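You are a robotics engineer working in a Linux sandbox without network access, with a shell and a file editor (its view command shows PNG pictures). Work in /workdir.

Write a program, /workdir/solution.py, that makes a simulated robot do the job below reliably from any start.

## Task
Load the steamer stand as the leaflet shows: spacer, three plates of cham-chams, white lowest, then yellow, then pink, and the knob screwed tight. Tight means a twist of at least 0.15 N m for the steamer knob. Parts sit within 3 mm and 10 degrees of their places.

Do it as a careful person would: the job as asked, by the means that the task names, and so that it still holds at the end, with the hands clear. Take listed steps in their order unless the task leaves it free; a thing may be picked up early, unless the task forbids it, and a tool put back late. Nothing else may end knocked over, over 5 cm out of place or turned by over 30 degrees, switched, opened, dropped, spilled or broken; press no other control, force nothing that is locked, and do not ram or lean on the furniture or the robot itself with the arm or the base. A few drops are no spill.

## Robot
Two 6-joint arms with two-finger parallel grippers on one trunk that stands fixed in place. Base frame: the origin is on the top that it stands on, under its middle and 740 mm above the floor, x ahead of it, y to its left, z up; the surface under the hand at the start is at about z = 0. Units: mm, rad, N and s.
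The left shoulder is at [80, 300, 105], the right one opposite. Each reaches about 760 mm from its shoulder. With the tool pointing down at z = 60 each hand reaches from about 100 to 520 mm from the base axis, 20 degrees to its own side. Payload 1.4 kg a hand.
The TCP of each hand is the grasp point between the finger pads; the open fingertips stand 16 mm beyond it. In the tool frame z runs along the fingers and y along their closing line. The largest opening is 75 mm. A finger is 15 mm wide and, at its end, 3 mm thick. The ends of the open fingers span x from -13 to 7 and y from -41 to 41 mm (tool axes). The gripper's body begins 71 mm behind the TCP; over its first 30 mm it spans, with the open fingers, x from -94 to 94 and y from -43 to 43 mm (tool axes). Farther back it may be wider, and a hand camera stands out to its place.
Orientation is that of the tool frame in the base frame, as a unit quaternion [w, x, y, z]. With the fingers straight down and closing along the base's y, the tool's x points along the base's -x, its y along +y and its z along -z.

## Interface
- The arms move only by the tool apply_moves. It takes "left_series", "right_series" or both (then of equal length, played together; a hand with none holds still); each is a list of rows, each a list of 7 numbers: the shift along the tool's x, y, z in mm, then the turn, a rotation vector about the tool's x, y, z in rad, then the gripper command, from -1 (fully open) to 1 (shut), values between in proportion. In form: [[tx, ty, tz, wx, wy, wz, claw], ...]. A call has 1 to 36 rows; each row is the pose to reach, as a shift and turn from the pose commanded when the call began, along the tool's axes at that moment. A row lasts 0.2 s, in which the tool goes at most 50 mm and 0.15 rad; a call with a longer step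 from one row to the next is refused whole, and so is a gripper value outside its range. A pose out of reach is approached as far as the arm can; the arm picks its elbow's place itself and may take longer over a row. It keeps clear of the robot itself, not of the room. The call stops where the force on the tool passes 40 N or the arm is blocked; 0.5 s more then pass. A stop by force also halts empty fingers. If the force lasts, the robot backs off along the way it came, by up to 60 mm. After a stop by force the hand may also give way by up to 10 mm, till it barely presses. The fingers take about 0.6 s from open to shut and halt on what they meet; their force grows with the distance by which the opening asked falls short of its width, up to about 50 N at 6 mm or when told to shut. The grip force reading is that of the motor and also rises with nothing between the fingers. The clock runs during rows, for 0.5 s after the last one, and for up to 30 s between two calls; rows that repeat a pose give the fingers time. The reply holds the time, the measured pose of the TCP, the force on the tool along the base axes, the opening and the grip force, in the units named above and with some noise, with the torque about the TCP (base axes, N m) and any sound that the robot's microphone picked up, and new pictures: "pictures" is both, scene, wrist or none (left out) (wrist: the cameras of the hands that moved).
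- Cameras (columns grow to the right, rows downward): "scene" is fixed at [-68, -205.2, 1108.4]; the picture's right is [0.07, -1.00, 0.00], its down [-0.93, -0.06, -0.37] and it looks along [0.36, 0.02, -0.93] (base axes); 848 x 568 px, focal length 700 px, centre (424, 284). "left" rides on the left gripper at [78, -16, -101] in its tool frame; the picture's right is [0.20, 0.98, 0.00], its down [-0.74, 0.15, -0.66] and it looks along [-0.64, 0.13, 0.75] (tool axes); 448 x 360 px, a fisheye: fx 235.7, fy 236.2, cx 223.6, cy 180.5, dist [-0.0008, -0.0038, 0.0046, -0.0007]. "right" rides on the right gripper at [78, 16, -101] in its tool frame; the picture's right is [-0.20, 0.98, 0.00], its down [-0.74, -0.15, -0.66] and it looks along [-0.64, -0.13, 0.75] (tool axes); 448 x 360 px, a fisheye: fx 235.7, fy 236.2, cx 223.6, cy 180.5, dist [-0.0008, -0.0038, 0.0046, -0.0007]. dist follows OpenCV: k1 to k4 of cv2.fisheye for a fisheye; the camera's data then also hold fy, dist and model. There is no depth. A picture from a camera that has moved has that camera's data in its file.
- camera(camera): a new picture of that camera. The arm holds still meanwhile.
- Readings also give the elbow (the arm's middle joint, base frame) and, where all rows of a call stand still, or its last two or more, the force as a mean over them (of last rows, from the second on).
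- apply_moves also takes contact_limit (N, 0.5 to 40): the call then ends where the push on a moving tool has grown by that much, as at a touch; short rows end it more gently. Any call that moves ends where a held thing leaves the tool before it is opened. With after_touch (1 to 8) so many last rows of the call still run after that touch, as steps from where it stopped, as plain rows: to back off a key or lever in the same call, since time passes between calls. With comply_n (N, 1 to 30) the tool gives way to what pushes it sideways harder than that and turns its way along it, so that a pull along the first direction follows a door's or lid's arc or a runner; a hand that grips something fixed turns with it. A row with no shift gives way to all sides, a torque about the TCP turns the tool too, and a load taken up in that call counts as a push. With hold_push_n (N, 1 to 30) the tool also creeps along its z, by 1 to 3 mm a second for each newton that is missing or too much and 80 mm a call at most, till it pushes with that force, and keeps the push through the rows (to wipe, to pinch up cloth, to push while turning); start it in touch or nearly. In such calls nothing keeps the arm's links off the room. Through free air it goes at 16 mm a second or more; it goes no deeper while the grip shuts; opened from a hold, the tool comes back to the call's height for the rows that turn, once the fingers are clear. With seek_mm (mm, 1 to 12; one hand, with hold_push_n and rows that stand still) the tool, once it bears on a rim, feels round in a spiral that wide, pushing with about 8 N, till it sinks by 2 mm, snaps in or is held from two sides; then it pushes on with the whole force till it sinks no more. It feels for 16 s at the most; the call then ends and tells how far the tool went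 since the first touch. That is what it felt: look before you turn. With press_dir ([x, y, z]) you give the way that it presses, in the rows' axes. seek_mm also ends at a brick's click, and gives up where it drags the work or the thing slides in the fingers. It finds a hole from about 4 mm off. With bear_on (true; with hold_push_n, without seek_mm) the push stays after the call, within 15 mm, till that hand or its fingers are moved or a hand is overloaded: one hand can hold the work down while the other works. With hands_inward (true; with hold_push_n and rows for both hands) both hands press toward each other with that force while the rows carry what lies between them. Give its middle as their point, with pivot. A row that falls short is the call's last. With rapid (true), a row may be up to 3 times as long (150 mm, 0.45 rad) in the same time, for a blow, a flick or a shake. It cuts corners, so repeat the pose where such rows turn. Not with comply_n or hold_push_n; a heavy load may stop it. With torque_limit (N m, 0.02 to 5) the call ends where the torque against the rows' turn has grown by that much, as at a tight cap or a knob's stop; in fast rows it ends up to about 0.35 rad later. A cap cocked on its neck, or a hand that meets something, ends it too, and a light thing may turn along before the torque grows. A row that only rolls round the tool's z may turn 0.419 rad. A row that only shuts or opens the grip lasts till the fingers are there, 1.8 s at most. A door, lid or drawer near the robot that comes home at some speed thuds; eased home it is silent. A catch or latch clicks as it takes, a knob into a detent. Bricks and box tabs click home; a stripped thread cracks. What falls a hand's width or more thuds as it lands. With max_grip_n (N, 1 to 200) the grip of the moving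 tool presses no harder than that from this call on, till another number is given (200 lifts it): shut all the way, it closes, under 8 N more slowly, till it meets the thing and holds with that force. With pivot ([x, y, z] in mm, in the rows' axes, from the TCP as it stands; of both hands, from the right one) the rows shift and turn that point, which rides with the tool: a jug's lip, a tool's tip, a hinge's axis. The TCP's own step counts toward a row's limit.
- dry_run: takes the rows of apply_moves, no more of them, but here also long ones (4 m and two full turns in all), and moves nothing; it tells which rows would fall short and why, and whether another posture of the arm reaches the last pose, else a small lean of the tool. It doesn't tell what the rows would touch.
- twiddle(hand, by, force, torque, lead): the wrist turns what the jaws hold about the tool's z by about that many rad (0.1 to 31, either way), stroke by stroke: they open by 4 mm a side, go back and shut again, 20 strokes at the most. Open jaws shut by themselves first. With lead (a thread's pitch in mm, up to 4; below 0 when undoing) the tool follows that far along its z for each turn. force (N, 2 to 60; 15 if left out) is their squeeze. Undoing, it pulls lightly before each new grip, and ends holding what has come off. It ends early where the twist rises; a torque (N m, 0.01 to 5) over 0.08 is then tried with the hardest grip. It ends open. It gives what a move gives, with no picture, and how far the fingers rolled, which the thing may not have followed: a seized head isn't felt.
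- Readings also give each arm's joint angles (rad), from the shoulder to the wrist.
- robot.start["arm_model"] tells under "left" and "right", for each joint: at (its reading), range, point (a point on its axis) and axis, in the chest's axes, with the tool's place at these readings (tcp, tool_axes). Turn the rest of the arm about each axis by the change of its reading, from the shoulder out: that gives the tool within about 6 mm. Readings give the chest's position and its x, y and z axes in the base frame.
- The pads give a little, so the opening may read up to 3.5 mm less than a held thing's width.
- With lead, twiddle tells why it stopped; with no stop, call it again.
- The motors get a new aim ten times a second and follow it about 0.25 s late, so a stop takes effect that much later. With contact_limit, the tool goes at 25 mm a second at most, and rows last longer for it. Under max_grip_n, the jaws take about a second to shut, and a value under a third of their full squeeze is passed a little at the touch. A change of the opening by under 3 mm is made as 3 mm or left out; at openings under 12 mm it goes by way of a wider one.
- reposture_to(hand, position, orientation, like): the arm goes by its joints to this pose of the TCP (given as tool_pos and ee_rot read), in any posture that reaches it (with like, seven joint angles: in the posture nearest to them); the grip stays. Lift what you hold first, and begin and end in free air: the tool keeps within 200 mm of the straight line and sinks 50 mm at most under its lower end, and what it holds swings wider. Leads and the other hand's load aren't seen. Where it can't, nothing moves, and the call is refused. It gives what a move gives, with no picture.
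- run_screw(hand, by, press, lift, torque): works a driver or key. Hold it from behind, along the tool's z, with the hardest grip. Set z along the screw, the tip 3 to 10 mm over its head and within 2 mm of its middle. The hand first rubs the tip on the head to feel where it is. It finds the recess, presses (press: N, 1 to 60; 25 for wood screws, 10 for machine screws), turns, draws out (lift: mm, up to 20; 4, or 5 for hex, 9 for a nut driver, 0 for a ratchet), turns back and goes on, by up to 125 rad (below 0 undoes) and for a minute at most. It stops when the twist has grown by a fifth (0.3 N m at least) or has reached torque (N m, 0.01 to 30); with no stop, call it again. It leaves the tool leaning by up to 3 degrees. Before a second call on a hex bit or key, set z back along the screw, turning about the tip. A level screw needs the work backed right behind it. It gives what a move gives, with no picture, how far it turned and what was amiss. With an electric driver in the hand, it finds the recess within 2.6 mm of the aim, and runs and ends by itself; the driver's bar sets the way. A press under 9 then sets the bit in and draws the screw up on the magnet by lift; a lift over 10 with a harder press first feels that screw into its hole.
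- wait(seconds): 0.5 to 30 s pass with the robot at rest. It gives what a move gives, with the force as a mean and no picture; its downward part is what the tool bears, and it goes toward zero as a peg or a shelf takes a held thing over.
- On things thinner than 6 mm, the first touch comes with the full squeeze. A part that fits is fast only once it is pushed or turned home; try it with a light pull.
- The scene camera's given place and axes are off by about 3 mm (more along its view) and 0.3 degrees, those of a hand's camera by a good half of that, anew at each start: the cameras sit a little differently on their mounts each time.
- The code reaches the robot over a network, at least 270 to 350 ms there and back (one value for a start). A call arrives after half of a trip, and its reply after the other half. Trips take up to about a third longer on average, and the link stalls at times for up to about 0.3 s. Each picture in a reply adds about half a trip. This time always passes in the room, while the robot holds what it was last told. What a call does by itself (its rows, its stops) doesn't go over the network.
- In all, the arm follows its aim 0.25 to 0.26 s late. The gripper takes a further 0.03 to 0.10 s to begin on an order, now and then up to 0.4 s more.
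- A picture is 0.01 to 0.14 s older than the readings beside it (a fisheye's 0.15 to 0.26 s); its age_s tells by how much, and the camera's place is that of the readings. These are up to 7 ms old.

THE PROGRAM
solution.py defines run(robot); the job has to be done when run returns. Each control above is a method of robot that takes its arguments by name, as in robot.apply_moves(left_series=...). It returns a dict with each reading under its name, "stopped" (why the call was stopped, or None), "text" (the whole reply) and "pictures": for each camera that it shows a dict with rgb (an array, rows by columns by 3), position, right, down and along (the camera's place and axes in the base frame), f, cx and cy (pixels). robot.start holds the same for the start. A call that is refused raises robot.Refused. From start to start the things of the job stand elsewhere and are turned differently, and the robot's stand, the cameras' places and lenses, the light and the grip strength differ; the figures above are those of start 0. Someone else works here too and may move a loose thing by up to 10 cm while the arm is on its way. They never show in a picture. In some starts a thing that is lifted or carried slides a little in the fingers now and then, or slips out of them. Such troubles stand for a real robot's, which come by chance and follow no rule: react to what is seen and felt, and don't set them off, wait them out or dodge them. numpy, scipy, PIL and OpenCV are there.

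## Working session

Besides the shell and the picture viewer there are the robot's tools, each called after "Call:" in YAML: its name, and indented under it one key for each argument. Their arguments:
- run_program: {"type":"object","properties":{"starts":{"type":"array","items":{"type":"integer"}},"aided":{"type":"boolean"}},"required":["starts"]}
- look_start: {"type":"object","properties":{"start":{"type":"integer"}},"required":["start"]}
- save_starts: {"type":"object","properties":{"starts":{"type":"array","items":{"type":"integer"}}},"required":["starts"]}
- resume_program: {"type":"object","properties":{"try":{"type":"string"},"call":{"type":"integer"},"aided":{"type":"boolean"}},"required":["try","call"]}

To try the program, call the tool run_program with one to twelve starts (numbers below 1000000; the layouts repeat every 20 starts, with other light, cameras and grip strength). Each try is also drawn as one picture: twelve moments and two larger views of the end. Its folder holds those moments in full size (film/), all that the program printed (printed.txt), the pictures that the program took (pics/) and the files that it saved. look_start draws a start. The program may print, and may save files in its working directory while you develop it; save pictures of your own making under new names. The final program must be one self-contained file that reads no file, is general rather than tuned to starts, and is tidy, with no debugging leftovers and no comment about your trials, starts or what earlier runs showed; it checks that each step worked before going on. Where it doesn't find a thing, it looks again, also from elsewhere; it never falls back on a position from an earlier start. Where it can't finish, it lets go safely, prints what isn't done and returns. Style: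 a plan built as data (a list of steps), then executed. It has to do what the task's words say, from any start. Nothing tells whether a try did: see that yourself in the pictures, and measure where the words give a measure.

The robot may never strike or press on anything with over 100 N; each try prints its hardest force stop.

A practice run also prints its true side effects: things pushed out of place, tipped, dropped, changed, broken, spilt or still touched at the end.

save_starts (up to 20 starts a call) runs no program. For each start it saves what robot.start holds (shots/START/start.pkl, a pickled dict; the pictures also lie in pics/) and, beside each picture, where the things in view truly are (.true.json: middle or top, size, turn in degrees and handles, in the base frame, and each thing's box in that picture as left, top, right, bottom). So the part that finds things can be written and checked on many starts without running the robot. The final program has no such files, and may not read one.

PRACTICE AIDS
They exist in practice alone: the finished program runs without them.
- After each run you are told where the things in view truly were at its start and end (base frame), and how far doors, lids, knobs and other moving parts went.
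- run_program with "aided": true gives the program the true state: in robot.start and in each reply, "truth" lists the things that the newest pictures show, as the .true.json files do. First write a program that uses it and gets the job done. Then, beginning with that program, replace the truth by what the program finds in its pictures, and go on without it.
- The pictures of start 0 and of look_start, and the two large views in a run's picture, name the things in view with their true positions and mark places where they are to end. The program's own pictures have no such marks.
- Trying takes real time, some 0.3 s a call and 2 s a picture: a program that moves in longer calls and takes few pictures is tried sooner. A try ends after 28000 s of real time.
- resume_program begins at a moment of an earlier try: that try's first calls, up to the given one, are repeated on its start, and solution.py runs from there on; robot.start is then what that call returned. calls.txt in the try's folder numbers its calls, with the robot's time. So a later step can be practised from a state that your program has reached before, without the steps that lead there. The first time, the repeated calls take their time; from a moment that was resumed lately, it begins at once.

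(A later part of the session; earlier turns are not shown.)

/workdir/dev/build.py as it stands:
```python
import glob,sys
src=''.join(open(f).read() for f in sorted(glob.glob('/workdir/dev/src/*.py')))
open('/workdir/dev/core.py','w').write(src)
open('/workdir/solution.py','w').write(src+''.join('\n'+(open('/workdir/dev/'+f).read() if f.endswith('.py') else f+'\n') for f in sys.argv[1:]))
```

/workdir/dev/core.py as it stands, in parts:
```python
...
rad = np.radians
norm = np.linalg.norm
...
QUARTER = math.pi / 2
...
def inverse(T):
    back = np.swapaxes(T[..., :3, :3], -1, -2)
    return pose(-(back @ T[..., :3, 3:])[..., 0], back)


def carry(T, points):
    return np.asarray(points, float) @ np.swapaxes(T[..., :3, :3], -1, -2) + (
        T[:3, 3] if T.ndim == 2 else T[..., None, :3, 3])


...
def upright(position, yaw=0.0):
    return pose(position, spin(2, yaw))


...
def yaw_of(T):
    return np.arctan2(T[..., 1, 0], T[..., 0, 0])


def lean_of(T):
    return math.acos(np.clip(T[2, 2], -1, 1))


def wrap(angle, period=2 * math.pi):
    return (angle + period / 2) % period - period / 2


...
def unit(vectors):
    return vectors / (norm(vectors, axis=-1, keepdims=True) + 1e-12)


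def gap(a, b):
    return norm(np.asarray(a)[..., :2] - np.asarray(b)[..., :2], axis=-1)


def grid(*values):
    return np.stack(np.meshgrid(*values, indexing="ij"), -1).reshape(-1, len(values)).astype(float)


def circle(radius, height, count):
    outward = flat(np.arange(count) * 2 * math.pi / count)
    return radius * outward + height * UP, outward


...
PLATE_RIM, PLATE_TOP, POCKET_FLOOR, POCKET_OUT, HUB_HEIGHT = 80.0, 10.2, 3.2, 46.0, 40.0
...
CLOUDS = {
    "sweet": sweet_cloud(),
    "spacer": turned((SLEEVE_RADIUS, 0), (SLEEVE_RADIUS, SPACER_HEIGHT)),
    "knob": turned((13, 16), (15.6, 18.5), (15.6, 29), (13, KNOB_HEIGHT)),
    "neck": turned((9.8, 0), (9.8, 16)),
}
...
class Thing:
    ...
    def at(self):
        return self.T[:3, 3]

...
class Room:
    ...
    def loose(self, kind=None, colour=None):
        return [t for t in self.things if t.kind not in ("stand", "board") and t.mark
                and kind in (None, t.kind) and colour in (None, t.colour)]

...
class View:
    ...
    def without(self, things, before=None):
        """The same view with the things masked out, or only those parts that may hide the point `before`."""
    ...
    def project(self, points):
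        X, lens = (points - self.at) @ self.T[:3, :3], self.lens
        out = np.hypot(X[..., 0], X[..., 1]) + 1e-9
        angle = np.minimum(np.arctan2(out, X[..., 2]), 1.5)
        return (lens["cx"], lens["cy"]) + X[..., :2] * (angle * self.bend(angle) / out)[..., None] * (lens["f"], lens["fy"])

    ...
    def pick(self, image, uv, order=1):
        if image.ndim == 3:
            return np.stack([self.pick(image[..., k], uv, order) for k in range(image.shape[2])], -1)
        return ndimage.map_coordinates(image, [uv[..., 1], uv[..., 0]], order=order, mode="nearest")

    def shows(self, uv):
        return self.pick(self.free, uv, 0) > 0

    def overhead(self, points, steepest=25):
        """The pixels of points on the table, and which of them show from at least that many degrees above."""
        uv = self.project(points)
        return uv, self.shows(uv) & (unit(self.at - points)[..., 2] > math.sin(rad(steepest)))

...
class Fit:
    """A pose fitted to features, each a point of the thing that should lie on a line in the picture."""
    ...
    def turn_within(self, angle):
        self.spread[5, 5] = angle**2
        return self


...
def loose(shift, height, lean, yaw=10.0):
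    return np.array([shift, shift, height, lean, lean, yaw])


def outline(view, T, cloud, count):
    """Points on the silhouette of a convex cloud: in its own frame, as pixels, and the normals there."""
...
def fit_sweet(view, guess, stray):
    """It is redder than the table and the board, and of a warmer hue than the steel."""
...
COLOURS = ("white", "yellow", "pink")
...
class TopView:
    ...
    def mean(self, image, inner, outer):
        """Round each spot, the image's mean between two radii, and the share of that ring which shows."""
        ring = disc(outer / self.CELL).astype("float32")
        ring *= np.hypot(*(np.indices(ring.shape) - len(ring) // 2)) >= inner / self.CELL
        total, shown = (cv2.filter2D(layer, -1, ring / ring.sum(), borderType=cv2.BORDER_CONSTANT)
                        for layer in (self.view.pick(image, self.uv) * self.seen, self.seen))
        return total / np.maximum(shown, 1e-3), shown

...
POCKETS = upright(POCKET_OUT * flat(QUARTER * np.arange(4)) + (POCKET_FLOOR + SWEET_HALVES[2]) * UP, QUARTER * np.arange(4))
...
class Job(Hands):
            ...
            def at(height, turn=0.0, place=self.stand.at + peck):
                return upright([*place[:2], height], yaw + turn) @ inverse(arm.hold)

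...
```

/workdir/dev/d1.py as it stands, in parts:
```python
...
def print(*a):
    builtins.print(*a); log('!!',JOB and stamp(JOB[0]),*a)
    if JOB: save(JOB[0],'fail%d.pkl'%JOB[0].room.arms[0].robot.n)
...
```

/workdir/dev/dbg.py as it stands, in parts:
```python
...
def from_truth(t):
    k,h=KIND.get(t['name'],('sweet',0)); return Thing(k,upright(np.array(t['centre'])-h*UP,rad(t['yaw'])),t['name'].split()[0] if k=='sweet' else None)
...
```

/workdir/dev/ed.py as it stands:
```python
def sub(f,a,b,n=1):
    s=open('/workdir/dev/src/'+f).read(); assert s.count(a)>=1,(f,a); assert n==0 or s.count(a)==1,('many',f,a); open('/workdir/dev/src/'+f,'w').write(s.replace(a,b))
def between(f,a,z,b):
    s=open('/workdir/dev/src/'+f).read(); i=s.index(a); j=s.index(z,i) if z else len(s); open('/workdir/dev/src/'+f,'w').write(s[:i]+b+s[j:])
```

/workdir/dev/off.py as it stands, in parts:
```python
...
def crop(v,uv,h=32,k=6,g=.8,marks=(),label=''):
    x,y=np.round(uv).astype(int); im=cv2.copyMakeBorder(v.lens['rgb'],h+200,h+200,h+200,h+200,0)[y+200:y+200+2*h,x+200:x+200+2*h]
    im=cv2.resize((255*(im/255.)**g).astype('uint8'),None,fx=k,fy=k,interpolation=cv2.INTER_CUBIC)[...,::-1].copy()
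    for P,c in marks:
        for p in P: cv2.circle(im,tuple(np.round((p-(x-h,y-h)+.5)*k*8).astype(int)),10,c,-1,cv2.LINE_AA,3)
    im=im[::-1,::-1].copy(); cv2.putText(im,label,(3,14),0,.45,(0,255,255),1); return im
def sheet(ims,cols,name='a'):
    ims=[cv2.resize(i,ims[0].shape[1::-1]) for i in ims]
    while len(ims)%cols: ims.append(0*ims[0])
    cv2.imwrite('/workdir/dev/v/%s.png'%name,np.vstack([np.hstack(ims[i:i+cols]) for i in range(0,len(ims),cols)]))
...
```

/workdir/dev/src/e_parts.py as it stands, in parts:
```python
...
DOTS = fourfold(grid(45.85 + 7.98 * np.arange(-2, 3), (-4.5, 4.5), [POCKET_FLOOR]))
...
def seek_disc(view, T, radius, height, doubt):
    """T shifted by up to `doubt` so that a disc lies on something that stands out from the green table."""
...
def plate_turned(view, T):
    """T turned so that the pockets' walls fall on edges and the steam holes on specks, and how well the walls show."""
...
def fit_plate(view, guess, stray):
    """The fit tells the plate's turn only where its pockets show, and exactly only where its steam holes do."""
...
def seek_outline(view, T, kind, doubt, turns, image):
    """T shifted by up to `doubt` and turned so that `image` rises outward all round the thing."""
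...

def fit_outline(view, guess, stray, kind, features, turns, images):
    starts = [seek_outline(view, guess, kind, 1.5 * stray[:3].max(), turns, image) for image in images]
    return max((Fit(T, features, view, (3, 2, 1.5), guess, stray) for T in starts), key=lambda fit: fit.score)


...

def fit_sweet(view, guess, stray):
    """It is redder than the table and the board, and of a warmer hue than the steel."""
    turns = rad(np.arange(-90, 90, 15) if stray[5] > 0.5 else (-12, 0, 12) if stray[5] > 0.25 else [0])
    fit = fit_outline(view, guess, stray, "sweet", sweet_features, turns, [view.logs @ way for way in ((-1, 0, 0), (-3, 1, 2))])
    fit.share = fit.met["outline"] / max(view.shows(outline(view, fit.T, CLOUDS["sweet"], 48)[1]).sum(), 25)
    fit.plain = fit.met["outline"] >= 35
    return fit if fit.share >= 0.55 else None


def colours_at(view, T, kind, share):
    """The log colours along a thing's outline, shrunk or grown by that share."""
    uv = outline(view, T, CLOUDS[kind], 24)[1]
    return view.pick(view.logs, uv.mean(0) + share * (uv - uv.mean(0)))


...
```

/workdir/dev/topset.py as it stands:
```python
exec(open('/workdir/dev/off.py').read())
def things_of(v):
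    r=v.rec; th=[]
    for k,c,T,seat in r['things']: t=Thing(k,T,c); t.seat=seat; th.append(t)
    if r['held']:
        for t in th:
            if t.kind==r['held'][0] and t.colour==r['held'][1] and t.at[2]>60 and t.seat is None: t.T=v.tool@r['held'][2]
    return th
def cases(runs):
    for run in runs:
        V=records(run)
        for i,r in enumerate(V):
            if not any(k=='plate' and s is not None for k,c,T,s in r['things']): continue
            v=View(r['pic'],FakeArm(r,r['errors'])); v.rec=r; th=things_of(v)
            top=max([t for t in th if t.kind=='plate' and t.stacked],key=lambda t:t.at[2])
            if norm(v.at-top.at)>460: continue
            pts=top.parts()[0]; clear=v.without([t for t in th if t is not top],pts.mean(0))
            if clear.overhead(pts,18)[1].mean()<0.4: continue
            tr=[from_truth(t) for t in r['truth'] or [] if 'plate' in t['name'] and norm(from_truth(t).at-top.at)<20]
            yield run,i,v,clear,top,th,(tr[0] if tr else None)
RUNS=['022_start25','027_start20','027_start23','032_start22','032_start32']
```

```bash
cd /workdir/dev; python3 t62.py 032_start32 72,76,97,95 >/dev/null; grep "ok " /tmp/o.txt | sed 's/^\.*//' | awk '{print $1,$2,$3,$4,$6,$7,$8,$9,$10,$11,$12,$13,$14,$15}' | head -90
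```

```text
start25 56 inspect/g z35 [0.5 0.1 0.4] lean0.9 dy1.8 72 far185 el84  
start25 57 fill/perform z35 [-0.1 -1.1 0.6] lean1.0 dy1.3 79 far183 el83  
start25 64 fill/perform z35 [ 0.4 -1. 0.9] lean1.4 dy2.2 102 far197 el28 
start25 65 sight_stack/g z35 [ 0.7 -1.1 0.7] lean1.6 dy1.6 106 far205 el50 
start25 66 sight_stack/g z35 [ 0.7 -0.8 0.7] lean1.5 dy2.1 102 far206 el60 
start25 96 fill/perform z75 [-0.2 -1.1 0.9] lean0.3 dy3.5 86 far209 el44  
start25 97 sight_stack/g z75 [0.6 0.1 0.5] lean0.5 dy2.0 102 far207 el50  
start25 98 sight_stack/g z75 [ 0.1 -0.9 0.7] lean0.3 dy-0.1 98 far205 el51 
start25 127 fill/perform z115 [ 0.3 -0.1 0.5] lean0.6 dy-1.4 85 far208 el40 
start25 129 sight_stack/g z115 [ 0. -0.8 1. ] lean0.5 dy-1.5 92 far203 el50
start25 130 sight_stack/g z115 [ 0.5 -0.3 0.5] lean0.7 dy-1.9 88 far203 el50 
start25 131 inspect/g z115 [ 0.2 -0.2 0.4] lean0.7 dy2.6 69 far164 el40 
start25 132 screw/perform z115 [ 0.4 -0.2 -0.1] lean0.8 dy0.1 75 far148 el34 
start25 133 screw/perform z115 [-0.3 -0.7 0.1] lean0.8 dy1.1 80 far147 el33  
start25 134 screw/perform z115 [ 0.2 -0.9 -0. ] lean1.0 dy0.6 74 far148 el33
start25 135 screw/perform z115 [-0.2 -1.5 -0.2] lean1.1 dy0.2 74 far143 el34  
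start25 136 screw/perform z115 [-0.3 -0.7 0.2] lean1.0 dy0.1 67 far148 el33  
start25 137 screw/perform z115 [-0.2 -0.4 0.4] lean1.1 dy-0.2 79 far149 el33  
start25 138 screw/perform z115 [ 0.4 -0.5 0. ] lean1.2 dy0.4 76 far148 el33
start25 140 screw/perform z115 [ 0.3 -0.1 0.2] lean1.4 dy-0.7 80 far147 el32 
start25 141 screw/perform z115 [0.3 0.2 0.1] lean1.3 dy-0.5 81 far145 el32  
start25 142 screw/perform z115 [ 0.4 -0.7 0. ] lean1.4 dy0.1 79 far146 el32
start25 143 screw/perform z115 [-0.7 -1.8 -0.1] lean1.4 dy1.5 79 far144 el33  
start25 144 screw/perform z115 [-0.4 -1.4 -0.1] lean1.5 dy-0.8 82 far143 el33  
start20 83 g/fill z35 [-0.3 1.7 0.2] lean0.9 dy1.0 71 far172 el69  
start20 85 g/inspect z35 [-0.6 0.9 0.6] lean1.5 dy4.3 85 far397 el21  
start23 55 g/fill z35 [ 0.5 -0.5 0.9] lean0.5 dy-1.5 104 far198 el29 
start23 56 g/find_again z35 [ 0.7 -0.6 0.7] lean0.5 dy2.0 90 far239 el40 
start23 58 g/inspect z35 [0.7 0.6 0.2] lean0.5 dy-3.5 56 far216 el33  
start23 59 g/put_aside z35 [ 1.6 -1.5 1.1] lean0.7 dy-1.0 59 far219 el34 
start23 60 g/make_sure_of_r z35 [ 1.5 -1. 1. ] lean0.7 dy1.5 59 far223 el45
start23 61 g/take z35 [ 2.1 1.1 -0.1] lean0.4 dy1.0 62 far267 el23 
start23 63 g/fill z35 [ 1.3 -0.3 0.3] lean1.0 dy0.5 71 far160 el66 
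start23 64 g/find_again z35 [ 1.1 -0.2 0.4] lean1.1 dy1.0 81 far192 el70 
start23 65 g/sight_stack z35 [ 0.7 -0.1 0.9] lean0.6 dy-1.0 104 far206 el51 
start23 66 g/sight_stack z35 [ 0.5 -0.9 0.7] lean0.6 dy-0.5 106 far203 el50 
start23 83 g/inspect z75 [ 1.2 -0.3 1.3] lean0.5 dy2.5 43 far210 el25 
start23 87 g/inspect z75 [ 1.3 0.8 -0.1] lean1.4 dy1.3 67 far159 el69 
start23 88 g/fill z75 [0.8 0. 0.1] lean1.1 dy-0.2 75 far161 el70  
start23 89 g/find_again z75 [ 0.8 -0.2 0.1] lean0.7 dy1.3 81 far183 el60 
start23 90 g/find_again z75 [ 0.7 -0. 0.4] lean0.6 dy1.3 82 far184 el60 
start23 95 g/search z75 [ 0.7 -0.7 0.9] lean0.6 dy-2.1 83 far251 el33 
start23 96 g/search z75 [ 1.9 -0.5 -0.3] lean0.2 dy-0.5 63 far210 el41 
start23 112 g/search z75 [ 0.9 -0.9 0.1] lean0.8 dy3.4 101 far220 el41 
start23 127 g/search z75 [ 0.6 -0.3 0.4] lean1.0 dy2.8 41 far305 el27 
start23 136 g/search z75 [ 0.4 -0.5 -0.1] lean1.0 dy-0.6 57 far151 el75 
start23 138 g/search z75 [-0.4 -1.7 0.9] lean0.8 dy-1.2 97 far245 el36  
start23 139 g/search z75 [-0.1 -1.9 0.3] lean1.0 dy-1.7 66 far160 el65  
start23 149 g/search z75 [1.2 0.3 0. ] lean0.4 dy0.3 71 far228 el37 
start23 152 g/search z75 [ 0.5 -0.5 1.2] lean1.0 dy-3.7 49 far436 el24 
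start23 155 g/search z74 [ 1.6 -0.5 -0.7] lean1.2 dy-2.7 56 far210 el56 
start22 51 g/fill z35 [-0.4 -1.4 -0. ] lean1.1 dy-0.8 73 far165 el64 
start22 52 g/find_again z35 [-0.2 -1.9 0.2] lean1.0 dy-2.3 89 far208 el69  
start22 53 g/find_again z35 [-0.1 -1.7 0.6] lean0.8 dy1.2 112 far259 el48  
start22 54 g/find_again z35 [-0.6 -1.1 1.2] lean0.8 dy-1.8 116 far287 el53  
start22 55 g/follow_hunch z35 [-1.8 0.5 0.2] lean0.3 dy-5.3 97 far399 el23  
start22 56 g/follow_hunch z35 [ 0.2 -1.6 0.3] lean0.5 dy-3.3 52 far304 el34 
start22 61 g/search z35 [-0.7 -1.4 0.5] lean0.8 dy-1.3 99 far276 el41  
start22 63 g/search z35 [-0.8 -0.7 0. ] lean0.8 dy0.2 91 far224 el54 
start22 71 g/search z35 [-0.6 -1.4 1. ] lean0.8 dy-1.8 99 far277 el41 
start22 73 g/search z35 [-0.6 -0.7 -0. ] lean0.6 dy-2.3 92 far224 el54 
start22 93 g/search z35 [-1. -1.7 0.8] lean0.6 dy-1.8 56 far354 el35  
start22 97 g/search z35 [-0.2 -1.4 0.5] lean0.9 dy-0.8 102 far275 el42  
start22 98 g/search z35 [ 0.4 -1.7 -0. ] lean1.0 dy0.7 66 far195 el69
start22 107 g/search z35 [-1.3 0.8 -1. ] lean0.2 dy0.2 60 far281 el41 
start22 113 g/search z35 [-0.9 -0.9 0.7] lean0.7 dy1.2 110 far247 el47  
start22 114 g/search z35 [-0.4 -1.3 0.5] lean0.2 dy-3.8 55 far354 el35  
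start22 125 g/search z35 [-0.6 -1.2 0.7] lean0.8 dy-0.8 67 far351 el32  
start22 131 g/search z35 [-0.5 -1.4 0.3] lean0.8 dy-1.8 104 far275 el41  
start22 133 g/search z35 [ 1.2 -1.9 -1.5] lean0.6 dy1.7 54 far238 el50 
start22 149 g/search z35 [-1.1 1.1 -1.1] lean0.1 dy-1.3 60 far282 el40  
start22 161 g/search z35 [-0.9 -1.1 0.6] lean0.7 dy1.7 101 far277 el41  
start22 163 g/search z35 [-0.1 -0.9 0.2] lean0.7 dy-2.8 90 far224 el54  
start22 185 g/search z35 [-0.2 -1.4 0.9] lean0.8 dy-1.8 89 far295 el38  
start22 186 g/search z35 [-0.1 -1.1 -0. ] lean1.2 dy1.2 64 far197 el69 
start32 43 g/sight_stack z35 [-0.3 -1.6 1.3] lean1.8 dy0.6 113 far244 el49  
start32 65 g/inspect z35 [ 0.1 -1.1 0.1] lean1.5 dy-0.1 96 far204 el28 
start32 66 g/fill z35 [-0.1 -1.9 0.7] lean1.6 dy1.4 103 far203 el29  
start32 67 g/sight_stack z35 [ 0.2 -1.3 0.8] lean1.4 dy0.4 105 far204 el50 
start32 68 g/sight_stack z35 [ 0.5 -1.4 0.3] lean1.4 dy-0.1 103 far205 el49 
start32 71 g/sight_stack z75 [-0.7 -1.2 1. ] lean1.5 dy0.9 105 far244 el49 
start32 140 g/find_again z75 [ 0.1 -1.3 0.9] lean1.9 dy0.0 96 far235 el55 
start32 187 g/search z75 [ 1.5 -0.1 0.7] lean1.0 dy-15.5 49 far408 el23 
start32 191 g/search z75 [-0.5 -0.9 0.6] lean1.5 dy-18.5 65 far338 el29  
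start32 193 g/search z75 [ 0.4 -0.8 0.5] lean1.6 dy1.5 45 far332 el26 
start32 206 g/search z75 [-0.2 -1.6 1.3] lean1.3 dy0.8 62 far322 el27  
```

View /workdir/dev/v/a.png

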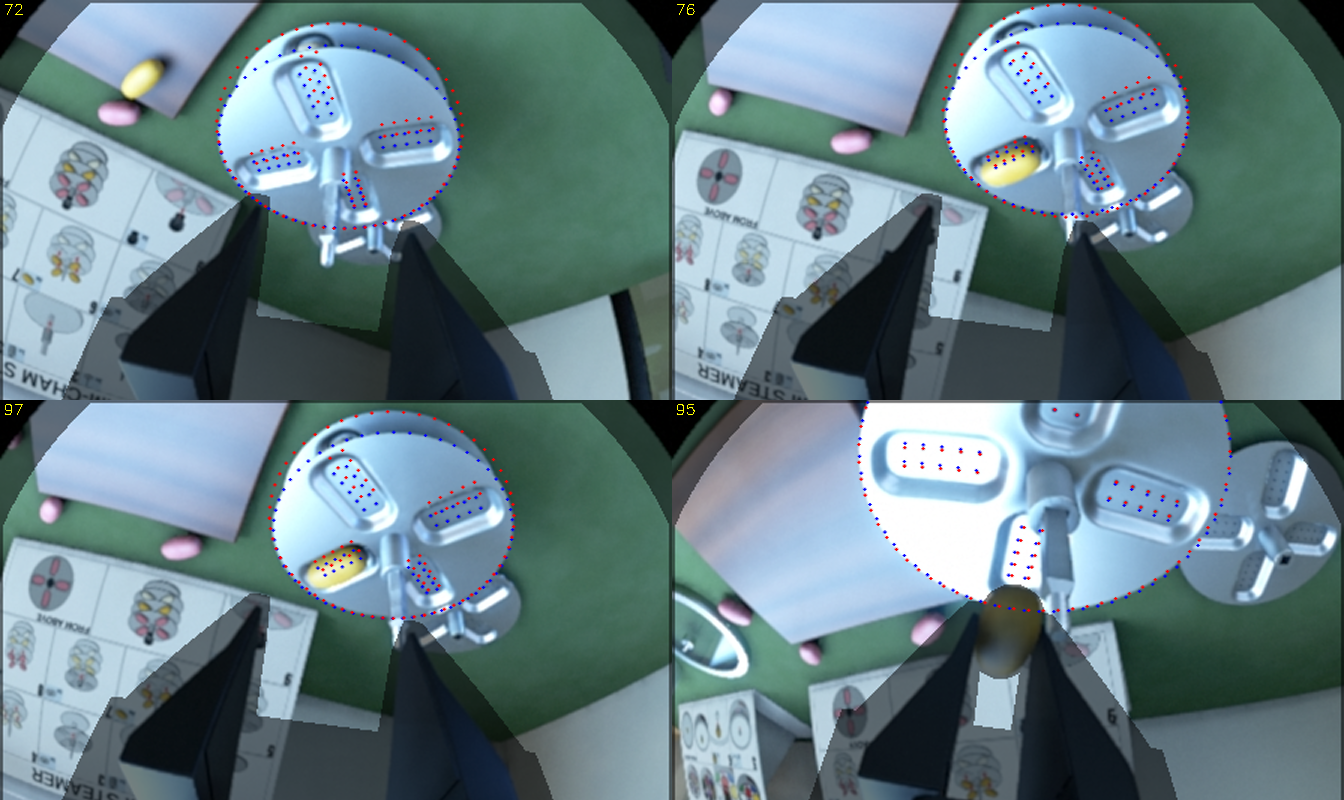

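```bash
cd /workdir/dev; cp -r src src_bak6; cat > e1.py <<'E'
from ed import *
between('e_parts.py','def fit_plate(','def rod_line','''def fit_plate(view, guess, stray):
    """The fit tells the plate's turn only where its pockets show, and exactly only where its steam holes do.
    A wide search may end on the rim of a plate below, so a narrow one is made as well."""
    sought = seek_disc(view, guess, PLATE_RIM, PLATE_TOP, stray[0]) if stray[0] > 5 else guess
    rim = max((Fit(T, plate_rim, view, widths, guess, np.r_[stray[:5], 0.01])
               for T, widths in ((sought, (9, 5, 2.5)), (guess, (4, 2.5, 2.5)))), key=lambda fit: fit.score)
    rim.share = rim.met["rim"] / max(view.shows(view.project(carry(rim.T, circle(PLATE_RIM, PLATE_TOP, 120)[0]))).sum(), 1)
    if rim.met["rim"] < 30:
        return None
    rim.T, contrast = plate_turned(view, rim.T)
    fit = Fit(rim.T, plate_features, view, (2, 1.5, 1.25), guess, np.r_[stray[:5], 1])
    uv = view.project(carry(fit.T, DOTS))
    depth = (view.pick(view.specks, uv) * view.shows(uv)).sum() / (view.shows(uv).sum() + 1)
    if fit.met["rim"] < 30 or fit.met["dots"] < 16 or depth < 0.035:
        fit = rim.turn_within(0.08 if contrast > 1.8 else 10)
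    fit.plain = (contrast > 2.3 and fit.met["rim"] >= 85) or (depth > 0.05 and fit.met["rim"] >= 50)
    fit.share, fit.contrast = rim.share, contrast
    return fit


''')
E
python3 e1.py; python3 build.py dbg.py d1.py; cat > t64.py <<'E'
exec(open('/workdir/dev/topset.py').read())
S=[]
for run,i,v,clear,top,th,tr in cases(sys.argv[1:] or RUNS):
    fit=fit_plate(clear,top.T,loose(7.2,7.2,0.018+0.02))
    if not fit: print(run[4:],i,v.rec['tag'][:16],'z%d'%top.at[2],'NONE'); continue
    d=fit.at-(tr or top).at; dy=np.degrees(wrap(yaw_of(fit.T)-yaw_of((tr or top).T),QUARTER)); bad=norm(d[:2])>3 or abs(d[2])>2.5 or lean_of(fit.T)>rad(2.5) or (abs(dy)>5 and fit.spread[5,5]<1)
    S.append((fit.share,bad,fit.met.get('dots',0)>=16,dy,fit.spread[5,5]**.5,fit.contrast,norm(v.at-top.at)))
    if bad or fit.share<.7: print(run[4:],i,v.rec['tag'][:16],'z%d'%top.at[2],'BAD' if bad else 'ok ',d.round(1),'lean%.1f'%np.degrees(lean_of(fit.T)),'dy%.1f'%dy,*fit.met.values(),'sh%.2f c%.1f far%d el%d'%(fit.share,fit.contrast,norm(v.at-top.at),np.degrees(math.asin(unit(v.at-top.at)[2]))))
S=np.array(S); print(len(S),np.quantile(S[:,0],[.01,.05,.1,.5]))
k=(S[:,2]==0)&(S[:,4]<1); print('walls-only yaw',k.sum(),np.quantile(abs(S[k,3]),[.5,.9,1]))
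k=(S[:,2]==1); print('dots yaw',k.sum(),np.quantile(abs(S[k,3]),[.5,.9,1]))
E
python3 t64.py
```

```text
start20 86 g/put_aside z35 BAD [ 1.  -7.8  6.2] lean1.7 dy-9.1 44 sh0.80 c1.7 far398 el22
start23 140 g/search z75 BAD [ 2.1 -2.4 -0.9] lean0.9 dy-2.7 66 sh0.99 c4.1 far406 el24
start23 154 g/search z75 BAD [ 5.8  0.2 -2.7] lean0.4 dy-2.2 65 sh0.79 c3.6 far317 el27
start22 55 g/follow_hunch z35 BAD [-1.9  0.4  0.2] lean0.3 dy-6.3 99 sh0.85 c1.9 far399 el23
start32 160 g/search z75 ok  [ 0.5 -0.2  0. ] lean1.5 dy0.7 42 46 sh0.66 c3.1 far200 el45
start32 169 g/search z75 BAD [ 2.2  6.8 -3.1] lean1.7 dy-10.6 60 17 sh0.84 c2.5 far299 el28
start32 187 g/search z75 BAD [1.5 0.  0.7] lean1.0 dy-15.0 49 sh0.98 c2.4 far408 el23
217 [0.77 0.79 0.8  0.94]
walls-only yaw 89 [ 1.34  3.16 15.03]
dots yaw 126 [ 0.26  0.58 10.62]
```

```bash
cd /workdir/dev; cat > t65.py <<'E'
exec(open('/workdir/dev/topset.py').read())
ims=[]; n=0; res=[]
for run,i,v,clear,top,th,tr in cases(sys.argv[1:] or RUNS):
    if norm(v.at-top.at)>300: continue
    fit=fit_plate(clear,top.T,loose(7.2,7.2,0.018+0.02))
    if not fit or not tr: continue
    P=upright(fit.at,yaw_of(tr.T))
    for t in v.rec['truth']:
        if 'cham' in t['name'] and gap(t['centre'],top.at)<60 and 5<t['centre'][2]-top.at[2]<20:
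            x=from_truth(t); X=inverse(tr.T)@x.T; k=gap(POCKETS[:,:3,3],X[:3,3]).argmin(); guess=P@POCKETS[k]
            others=[o for o in th if not(o.kind=='sweet' and norm(o.at-x.at)<12)]
            cl=v.without(others,x.at); vis=cl.overhead(carry(guess,CLOUDS['sweet']),30)[1].mean()
            if norm(v.at-x.at)>280 or vis<=.7: continue
            f=fit_sweet(cl,guess,loose(4,0.4,0.03,0.2)); ok=bool(f and f.met['outline']>=28 and f.share>.72)
            D=f and inverse(P@X)@f.T
            err=ok and (norm(D[:2,3]),abs(np.degrees(wrap(yaw_of(D),math.pi))))
            res.append((x.colour,ok,err))
            if not ok or err[0]>2.2 or err[1]>5:
                lab='%s %d %s'%(run[9:],i,'none' if not f else '%d %.2f %.1f %.0f'%(f.met['outline'],f.share,norm(D[:2,3]),np.degrees(wrap(yaw_of(D),math.pi))))
                ims.append(crop(v,v.project(x.at),44,2.4,1,[(outline(v,P@X,CLOUDS['sweet'],20)[1],(255,0,0))]+([(outline(v,f.T,CLOUDS['sweet'],20)[1],(0,0,255))] if f else []),lab))
for c in COLOURS:
    r=[x for x in res if x[0]==c]; e=np.array([x[2] for x in r if x[1]]); print(c,len(r),len(e),np.quantile(e,[.5,.9,1],axis=0).T)
print(len(ims)); sheet(ims[:30],6)
E
python3 t65.py
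```

```text
white 115 92 [[0.91 1.63 2.11]
 [0.49 1.39 3.42]]
yellow 69 54 [[0.78 1.31 1.48]
 [0.78 2.35 5.72]]
pink 21 9 [[0.98 2.52 3.24]
 [0.52 0.91 0.97]]
53
```

View /workdir/dev/v/a.png

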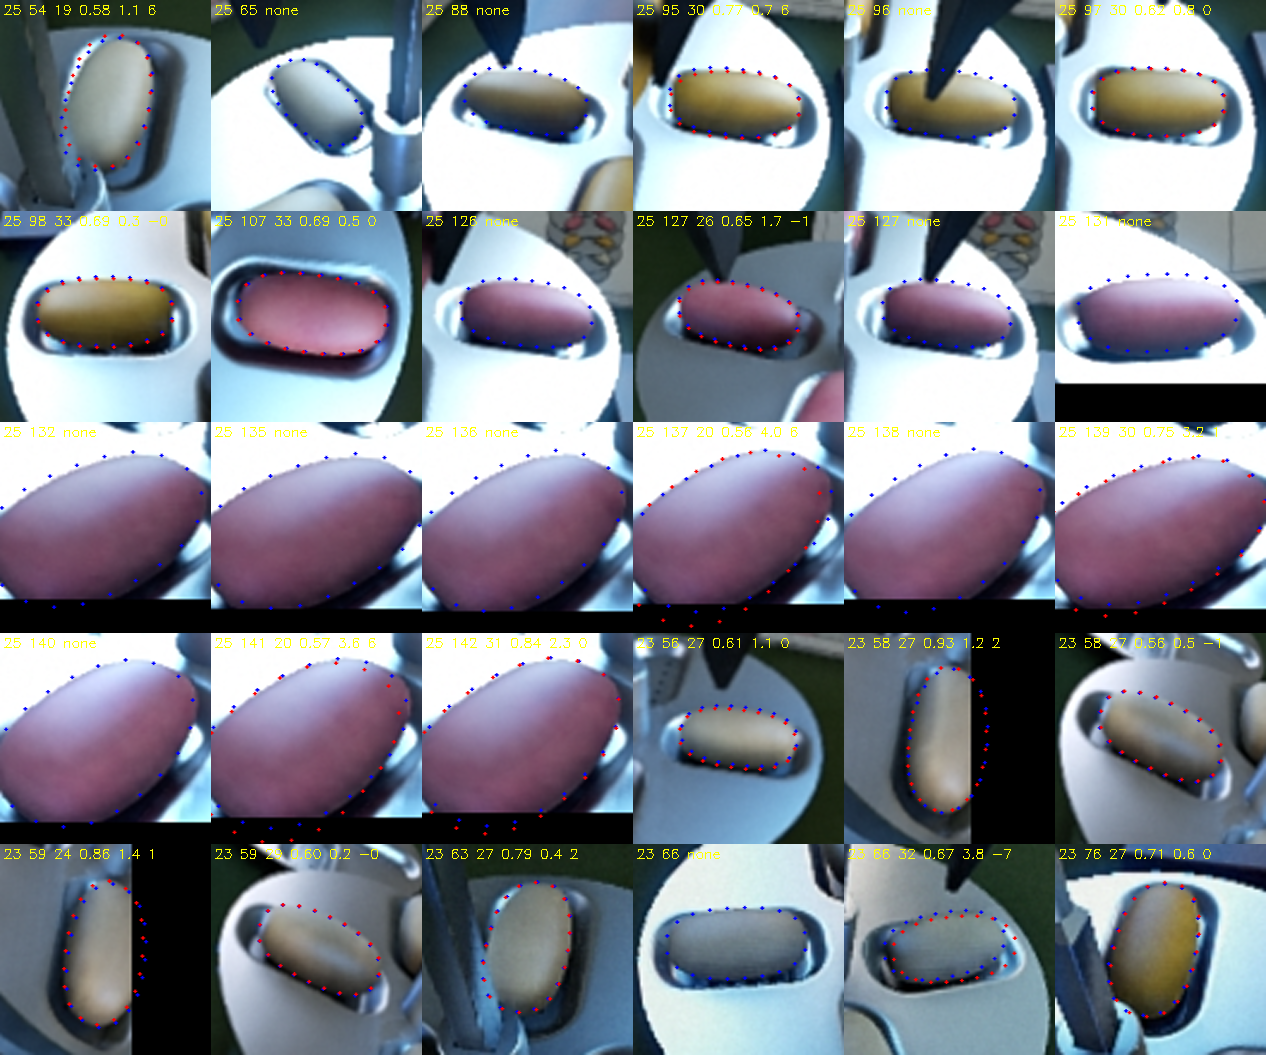

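```bash
cd /workdir/dev; cat > e1.py <<'E'
from ed import *
sub('e_parts.py','''    starts = [seek_outline(view, guess, kind, 1.5 * stray[:3].max(), turns, image) for image in images]
    return max((Fit(T, features, view, (3, 2, 1.5), guess, stray) for T in starts), key=lambda fit: fit.score)''',
'''    starts = [guess] + [seek_outline(view, guess, kind, 1.5 * stray[:3].max(), turns, image) for image in images]
    return max((Fit(T, features, view, (3, 2, 1.5), guess, stray, swell) for T in starts), key=lambda fit: fit.score)''')
sub('e_parts.py','def fit_outline(view, guess, stray, kind, features, turns, images):','def fit_outline(view, guess, stray, kind, features, turns, images, swell=0.3):')
sub('e_parts.py','def fit_sweet(view, guess, stray):','def fit_sweet(view, guess, stray, swell=0.3):')
sub('e_parts.py','for way in ((-1, 0, 0), (-3, 1, 2))])','for way in ((-1, 0, 0), (-3, 1, 2))], swell)')
E
python3 e1.py; python3 build.py dbg.py d1.py
cat > t65.py <<'E'
exec(open('/workdir/dev/topset.py').read())
ims=[]; res=[]; SW=float(sys.argv[1])
for run,i,v,clear,top,th,tr in cases(RUNS):
    if norm(v.at-top.at)>300: continue
    fit=fit_plate(clear,top.T,loose(7.2,7.2,0.018+0.02))
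    if not fit or not tr: continue
    P=upright(fit.at,yaw_of(tr.T))
    C=[from_truth(t) for t in v.rec['truth'] if 'cham' in t['name'] and gap(t['centre'],top.at)<60 and 5<t['centre'][2]-top.at[2]<20]
    for k in range(4):
        guess=P@POCKETS[k]; x=next((c for c in C if gap(c.at,guess[:3,3])<12),None)
        if not x and any(o.kind=='sweet' and norm(o.at-guess[:3,3])<12 for o in th): continue
        others=[o for o in th if not(o.kind=='sweet' and norm(o.at-guess[:3,3])<12)]
        cl=v.without(others,guess[:3,3]); vis=cl.overhead(carry(guess,CLOUDS['sweet']),30)[1].mean()
        if not 110<norm(v.at-guess[:3,3])<280 or vis<=.7: continue
        f=fit_sweet(cl,guess,loose(4,0.4,0.03,0.2),SW); ok=bool(f and f.met['outline']>=26 and f.share>.72)
        T=f.T if f else guess
        inner=colours_at(v,T,'sweet',.55); warm=np.median(inner@(3,-1,-2))
        uv=v.project(carry(P,DOTS[10*k:10*k+10])); holes=np.median(v.pick(v.specks,uv+grid(*[(-1,0,1)]*2)[:,None]).mean(1).max())
        steel=v.pick(v.logs,v.project(carry(P,circle(70,PLATE_TOP,24)[0])))@(3,-1,-2)
        if x:
            X=inverse(tr.T)@x.T; D=f and inverse(P@X)@f.T; err=ok and (norm(D[:2,3]),abs(np.degrees(wrap(yaw_of(D),math.pi))))
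        res.append((x.colour if x else 'empty',ok,err if x else (0,0),warm,holes,warm-np.quantile(steel,.25)))
        if (x and (not ok or err[0]>2.2 or err[1]>5)) or (not x and ok):
            lab='%s %d %s'%(run[9:],i,'none' if not f else '%d %.2f w%.2f h%.2f'%(f.met['outline'],f.share,warm,holes))
            ims.append(crop(v,v.project(guess[:3,3]),44,2.4,1,[(outline(v,guess,CLOUDS['sweet'],20)[1],(255,0,0))]+([(outline(v,f.T,CLOUDS['sweet'],20)[1],(0,0,255))] if f else []),lab))
for c in COLOURS+('empty',):
    r=[x for x in res if x[0]==c]; e=np.array([x[2] for x in r if x[1]]+[(0,0)]); print(c,len(r),len(e)-1,*np.quantile(e,[.5,.9,1],axis=0).T,'warm',np.quantile([x[3] for x in r],[0,.05,.5,.95,1]),'holes',np.quantile([x[4] for x in r],[0,.05,.5,.95,1]),'rel',np.quantile([x[5] for x in r],[0,.05,.5,.95,1]))
print(len(ims)); sheet(ims[:30],6)
E
python3 t65.py 0.3;  python3 t65.py 0.6
```

```text
white 117 99 [0.89 1.62 2.11] [0.52 1.54 3.89] warm [-1.29 -0.58 -0.35  0.02  0.18] holes [-0.03 -0.02  0.    0.16  0.23] rel [-0.64  0.12  0.77  1.16  1.32]
yellow 69 59 [0.81 1.36 1.98] [0.91 2.53 5.77] warm [-0.11  0.4   1.25  2.11  2.37] holes [-0.02 -0.01  0.    0.12  0.16] rel [0.13 1.53 2.49 3.25 3.43]
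pink 11 7 [0.48 1.17 1.61] [0.54 0.97 0.98] warm [-0.05  0.03  0.65  0.75  0.78] holes [-0.01 -0.01  0.02  0.15  0.17] rel [0.62 0.74 1.55 1.78 1.85]
empty 243 16 [0. 0. 0.] [0. 0. 0.] warm [-1.76 -1.43 -1.17 -0.02 -0.  ] holes [0.   0.04 0.13 0.36 0.6 ] rel [-0.58 -0.27 -0.02  1.2   1.29]
50
white 117 99 [0.88 1.63 2.13] [0.52 1.63 3.73] warm [-1.22 -0.58 -0.35  0.02  0.18] holes [-0.03 -0.02  0.    0.16  0.23] rel [-0.55  0.15  0.77  1.15  1.32]
yellow 69 59 [0.82 1.42 2.11] [1.06 2.64 7.15] warm [-0.11  0.4   1.25  2.11  2.37] holes [-0.02 -0.01  0.    0.12  0.16] rel [0.13 1.45 2.49 3.25 3.43]
pink 11 8 [0.55 1.41 1.59] [0.53 0.98 1.06] warm [-0.05  0.03  0.65  0.75  0.78] holes [-0.01 -0.01  0.02  0.15  0.17] rel [0.62 0.74 1.55 1.78 1.85]
empty 243 17 [0. 0. 0.] [0. 0. 0.] warm [-1.76 -1.44 -1.17 -0.02 -0.  ] holes [0.   0.04 0.13 0.36 0.6 ] rel [-0.58 -0.24 -0.01  1.2   1.29]
51
```

View /workdir/dev/v/a.png

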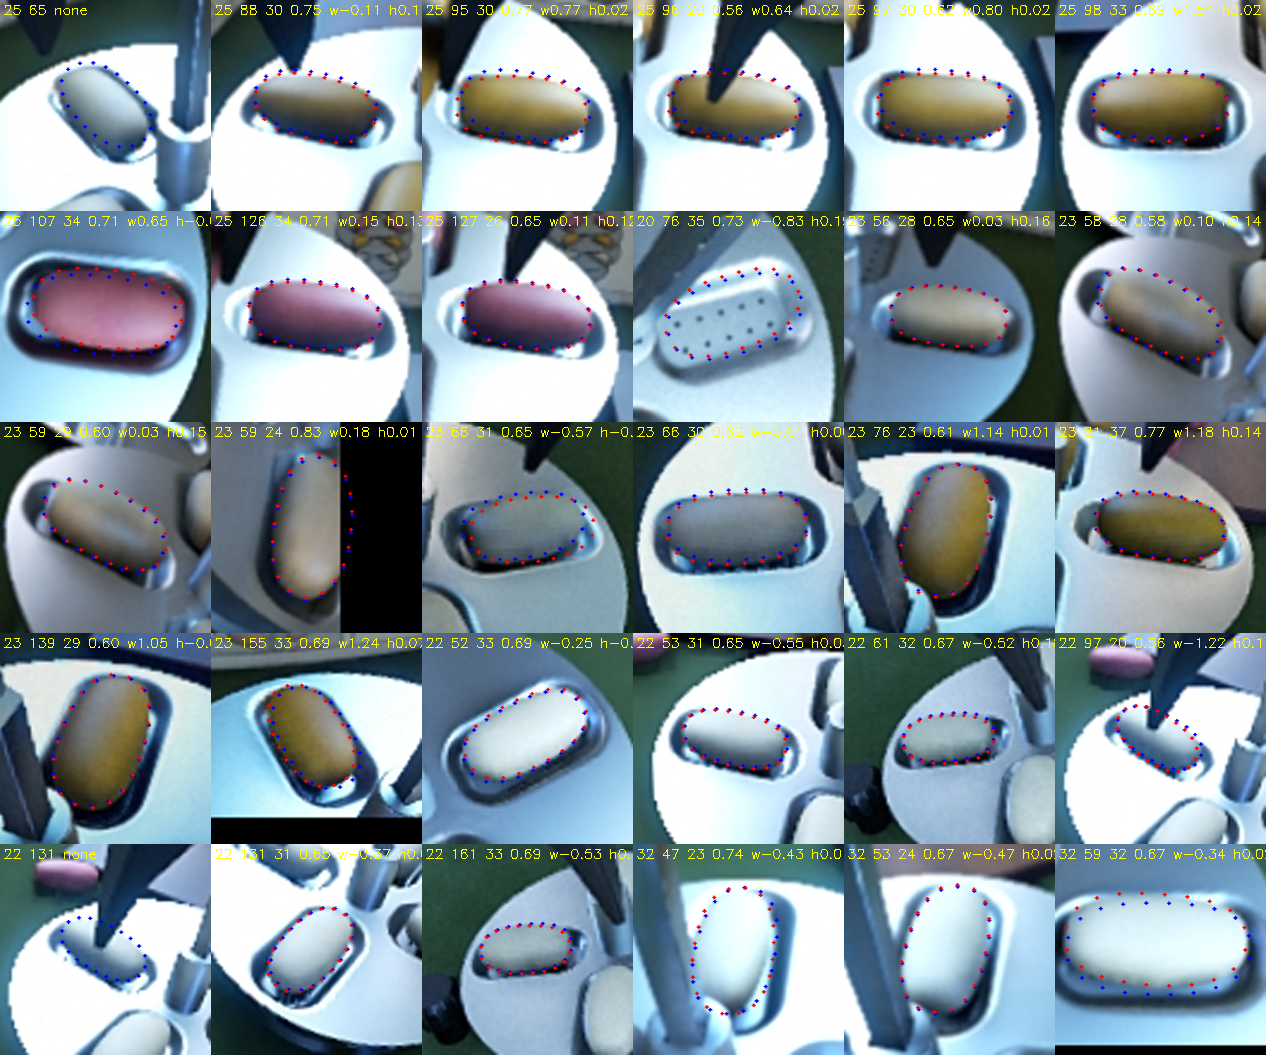

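```bash
cd /workdir/runs; grep -l "left the tool\|no longer in the hand" */log.txt; grep -B4 -A4 "left the tool\|no longer in" 032_start20/log.txt 027_start20/log.txt 022_start25/log.txt 027_start23/log.txt 032_start32/log.txt| cut -c1-200; head -5 032_start32/calls.txt; sed -n '330,356p' 032_start32/calls.txt | cut -c1-250
```

```text
027_start20/log.txt
032_start32/log.txt
027_start20/log.txt-   v64 in hand [-0.3 -0.4 -0.1 -2.4 -4.  -1. ] 23.8 est [ 369. -167.   95.] TRUE [ 369. -168.   95.] y100 t0
027_start20/log.txt-   down [-0.1  0.2 -0.5]
027_start20/log.txt-[211 v66 t626] take right white cham-cham at [ 430. -225.   10.] [  0. -20. -98. -31.] h-30 t8 b-8 -> [352. -76.  48.] h63 t8 b-8 w24 cost 0.4
027_start20/log.txt-   down [0.5 0.4 0.2]
027_start20/log.txt:   [220] stopped in row 6 (right hand): the held thing left the tool; the commanded pose is now the measured one
027_start20/log.txt-!! lay the white cham-chams in it: the right hand was held up
027_start20/log.txt-[232 v70 t678] take right white cham-cham at [ 387. -354.   22.] [  0. -18. -20.  -9.] h-32 t-0 b-8 -> [352. -77.  48.] h62 t-0 b-8 w24 cost 0.4
027_start20/log.txt-   down [-0.3 -0.1  0. ]
027_start20/log.txt-   opening 24.5 2.1
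027_start20/log.txt:   [244] stopped in row 13 (right hand): the held thing left the tool; the commanded pose is now the measured one
027_start20/log.txt-!! lay the white cham-chams in it: the right arm was held up on its way
027_start20/log.txt-[256 v74 t735] take right white cham-cham at [ 428. -213.   10.] [  0. -16. -21. -18.] h-25 t-0 b-8 -> [352. -77.  48.] h62 t-0 b-8 w24 cost 0.6
027_start20/log.txt-   down [-0.3 -0.1  0.1]
027_start20/log.txt-   opening 24.2 5.8
--
032_start32/log.txt-[110 v37 t326] stack [358.7 235.3  -0.1] y-31 TRUE [358. 237.   0.] y-117 t0
032_start32/log.txt-[110 v37 t326] take left plate at [443. 443.   0.]  h-16 t45 b0 -> [358. 235. 150.] h-19 t45 b0 w18 cost 1.4
032_start32/log.txt-   down [ 0.6 -0.   0.3]
032_start32/log.txt-   opening 17.8 54.3
032_start32/log.txt:   [120] stopped in row 7 (left hand): the held thing left the tool; the commanded pose is now the measured one
032_start32/log.txt-!! [121 v38 t349] put plate 1 on the stand: the left arm was held up on its way
032_start32/log.txt-[131 v41 t374] stack [358.4 235.4  -0.2] y-31 TRUE [358. 237.   0.] y-117 t0
032_start32/log.txt-[131 v41 t374] take left plate at [388. 701.  -0.]  h-52 t45 b0 -> [359. 236. 150.] h-19 t45 b0 w18 cost 1.4
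032_start32/log.txt-   down [0.  0.2 0.3]
--
032_start32/log.txt-   down [ 0.1  0.2 -0.5]
032_start32/log.txt-   v80 put [389.4  79.1  22. ] [ 25.  -2.  -7. -20.] TRUE [388.  79.  22.] y-91 t0
032_start32/log.txt-[331 v81 t812] take left yellow cham-cham at [389.  79.  22.] [  0. -27. -32. -45.] h-57 t16 b0 -> [394. 209.  88.] h-14 t16 b0 w24 cost 0.2
032_start32/log.txt-   down [ 0.2 -0.3  0.2]
032_start32/log.txt:   [338] stopped in row 6 (left hand): the held thing left the tool; the commanded pose is now the measured one
032_start32/log.txt-!! [339 v82 t827] lay the yellow cham-chams in it: the left hand was held up
032_start32/log.txt-[345 v83 t836] take left yellow cham-cham at [207. 146.  10.] [   0.  -49. -110.  -34.] h75 t16 b0 -> [399. 213.  88.] h-15 t16 b0 w24 cost 0.2
032_start32/log.txt-   down [ 0.2 -0.1  0.1]
032_start32/log.txt-   opening 23.7 6.1
032_start32/log.txt:   [353] stopped in row 8 (left hand): the held thing left the tool; the commanded pose is now the measured one
032_start32/log.txt-!! [354 v84 t858] lay the yellow cham-chams in it: the left arm was held up on its way
032_start32/log.txt-[362 v86 t876] take left yellow cham-cham at [388.  78.  22.] [  0. -29. -24. -29.] h-54 t16 b0 -> [399. 213.  88.] h-15 t16 b0 w24 cost 0.2
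032_start32/log.txt-   down [-0.2  0.2 -0.8]
032_start32/log.txt-   opening 23.8 6.6
1 2.1 s apply_moves
2 4.4 s apply_moves
3 7.5 s apply_moves
4 9.2 s apply_moves
5 10.3 s apply_moves
330 811.1 s apply_moves
331 812.2 s apply_moves
332 813.8 s apply_moves
333 814.9 s apply_moves
334 816.6 s apply_moves
335 818.5 s apply_moves
336 820.0 s apply_moves
337 823.3 s apply_moves
338 826.0 s apply_moves
339 827.0 s reposture_to
340 828.5 s apply_moves
341 830.0 s apply_moves
342 831.3 s apply_moves
343 832.8 s apply_moves
344 835.9 s apply_moves
345 836.9 s apply_moves
346 843.0 s apply_moves
347 844.0 s apply_moves
348 845.8 s apply_moves
349 847.6 s apply_moves
350 849.2 s apply_moves
351 852.4 s apply_moves
352 854.5 s apply_moves
353 857.5 s apply_moves
354 858.6 s reposture_to
355 860.1 s apply_moves
356 861.6 s apply_moves
```

```bash
cd /workdir/dev; cat > t66.py <<'E'
exec(open('/workdir/dev/topset.py').read())
res=[]; ims=[]
for run,i,v,clear,top,th,tr in cases(RUNS):
    if norm(v.at-top.at)>300: continue
    fit=fit_plate(clear,top.T,loose(7.2,7.2,0.018+0.02))
    if not fit or not tr: continue
    P=upright(fit.at,yaw_of(tr.T))
    C=[from_truth(t) for t in v.rec['truth'] if 'cham' in t['name'] and gap(t['centre'],top.at)<60 and 5<t['centre'][2]-top.at[2]<20]
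    for k in range(4):
        guess=P@POCKETS[k]; x=next((c for c in C if gap(c.at,guess[:3,3])<12),None)
        if not x and any(o.kind=='sweet' and norm(o.at-guess[:3,3])<12 for o in th): continue
        others=[o for o in th if not(o.kind=='sweet' and norm(o.at-guess[:3,3])<12)]
        cl=v.without(others,guess[:3,3]); vis=cl.overhead(carry(guess,CLOUDS['sweet']),30)[1].mean()
        if not 110<norm(v.at-guess[:3,3])<280 or vis<=.7: continue
        f=fit_sweet(cl,guess,loose(4,0.4,0.03,0.2))
        if not f or f.met['outline']<24: res.append((x.colour if x else 'empty',0,0,0,0,0)); continue
        uv=outline(v,f.T,CLOUDS['sweet'],24)[1]; uv=(uv.mean(0)+np.linspace(.1,.65,8)[:,None,None]*(uv-uv.mean(0))).reshape(-1,2); uv=uv[cl.shows(uv)]
        warm=np.median(v.pick(v.logs,uv)@(3,-1,-2)); steel=v.pick(v.logs,v.project(carry(P,circle(70,PLATE_TOP,24)[0])))@(3,-1,-2)
        res.append((x.colour if x else 'empty',f.share,warm-np.quantile(steel,.15),np.quantile(v.pick(v.specks,uv),.97),np.median(v.pick(v.rgb[...,2],uv)),np.median(v.pick(v.rgb[...,0],uv))))
for c in COLOURS+('empty',):
    a=np.array([x[1:] for x in res if x[0]==c]); r=a[a[:,0]>0]; print(c,len(a),len(r),'\n',np.quantile(r,[0,.05,.5,.95,1],axis=0).T)
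    if c=='empty': print(r[(r[:,1]>.1)&(r[:,0]>.58)])
E
python3 t66.py
```

```text
white 117 115 
 [[  0.56   0.67   0.89   0.98   1.  ]
 [ -0.3    0.48   0.89   1.4    1.49]
 [ -0.    -0.     0.     0.01   0.04]
 [123.23 131.66 205.98 253.6  254.99]
 [ 88.98 119.99 179.33 224.44 246.35]]
yellow 69 67 
 [[  0.58   0.69   0.85   0.98   1.  ]
 [  0.37   1.57   2.37   3.46   3.65]
 [  0.     0.     0.01   0.03   0.03]
 [ 28.93  38.15  73.76 145.05 183.57]
 [ 81.03 104.43 142.27 226.85 239.83]]
pink 11 11 
 [[  0.65   0.67   0.75   0.92   0.94]
 [  0.97   1.11   1.6    2.07   2.1 ]
 [  0.     0.     0.01   0.02   0.02]
 [ 92.9   93.82 121.26 149.1  157.  ]
 [109.68 110.28 147.15 168.49 170.05]]
empty 243 116 
 [[  0.56   0.56   0.62   0.81   0.85]
 [ -0.3   -0.15   0.03   1.03   1.44]
 [  0.     0.06   0.1    0.19   0.22]
 [ 81.3  128.1  182.7  255.   255.  ]
 [ 50.62  74.55 108.75 253.5  254.69]]
[[  0.58   0.24   0.08 254.97 202.43]
 [  0.62   0.41   0.14  94.96  72.65]
 [  0.67   0.12   0.1  246.36 171.86]
 [  0.65   0.19   0.16 172.55 134.2 ]
 [  0.58   0.95   0.09 255.   254.06]
 [  0.62   0.2    0.16 152.32 102.78]
 [  0.58   0.29   0.09 210.33 172.  ]
 [  0.62   0.51   0.07 232.02 208.26]
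 [  0.62   0.1    0.11 230.43 162.78]
 [  0.58   0.17   0.11 201.08 141.79]
 [  0.58   0.85   0.2  173.83 153.15]
 [  0.59   1.44   0.12 243.26 234.08]
 [  0.58   0.39   0.13  81.3   50.62]
 [  0.69   0.68   0.15 247.57 175.42]
 [  0.58   0.19   0.16 111.53  64.09]
 [  0.6    0.19   0.15 185.31 115.21]
 [  0.69   0.39   0.21 216.51 144.42]
 [  0.69   0.41   0.22 242.05 160.16]
 [  0.67   0.23   0.21 253.06 169.44]
 [  0.58   0.83   0.07 255.   221.62]
 [  0.6    1.31   0.09 254.98 253.94]
 [  0.62   1.29   0.05 255.   253.35]
 [  0.73   0.9    0.06 255.   229.87]
 [  0.58   1.29   0.03 255.   254.52]
 [  0.71   0.12   0.09 239.08 147.83]
 [  0.73   0.15   0.07 242.26 150.63]
 [  0.81   0.12   0.08 242.57 149.76]
 [  0.62   0.32   0.   255.   254.69]]
```

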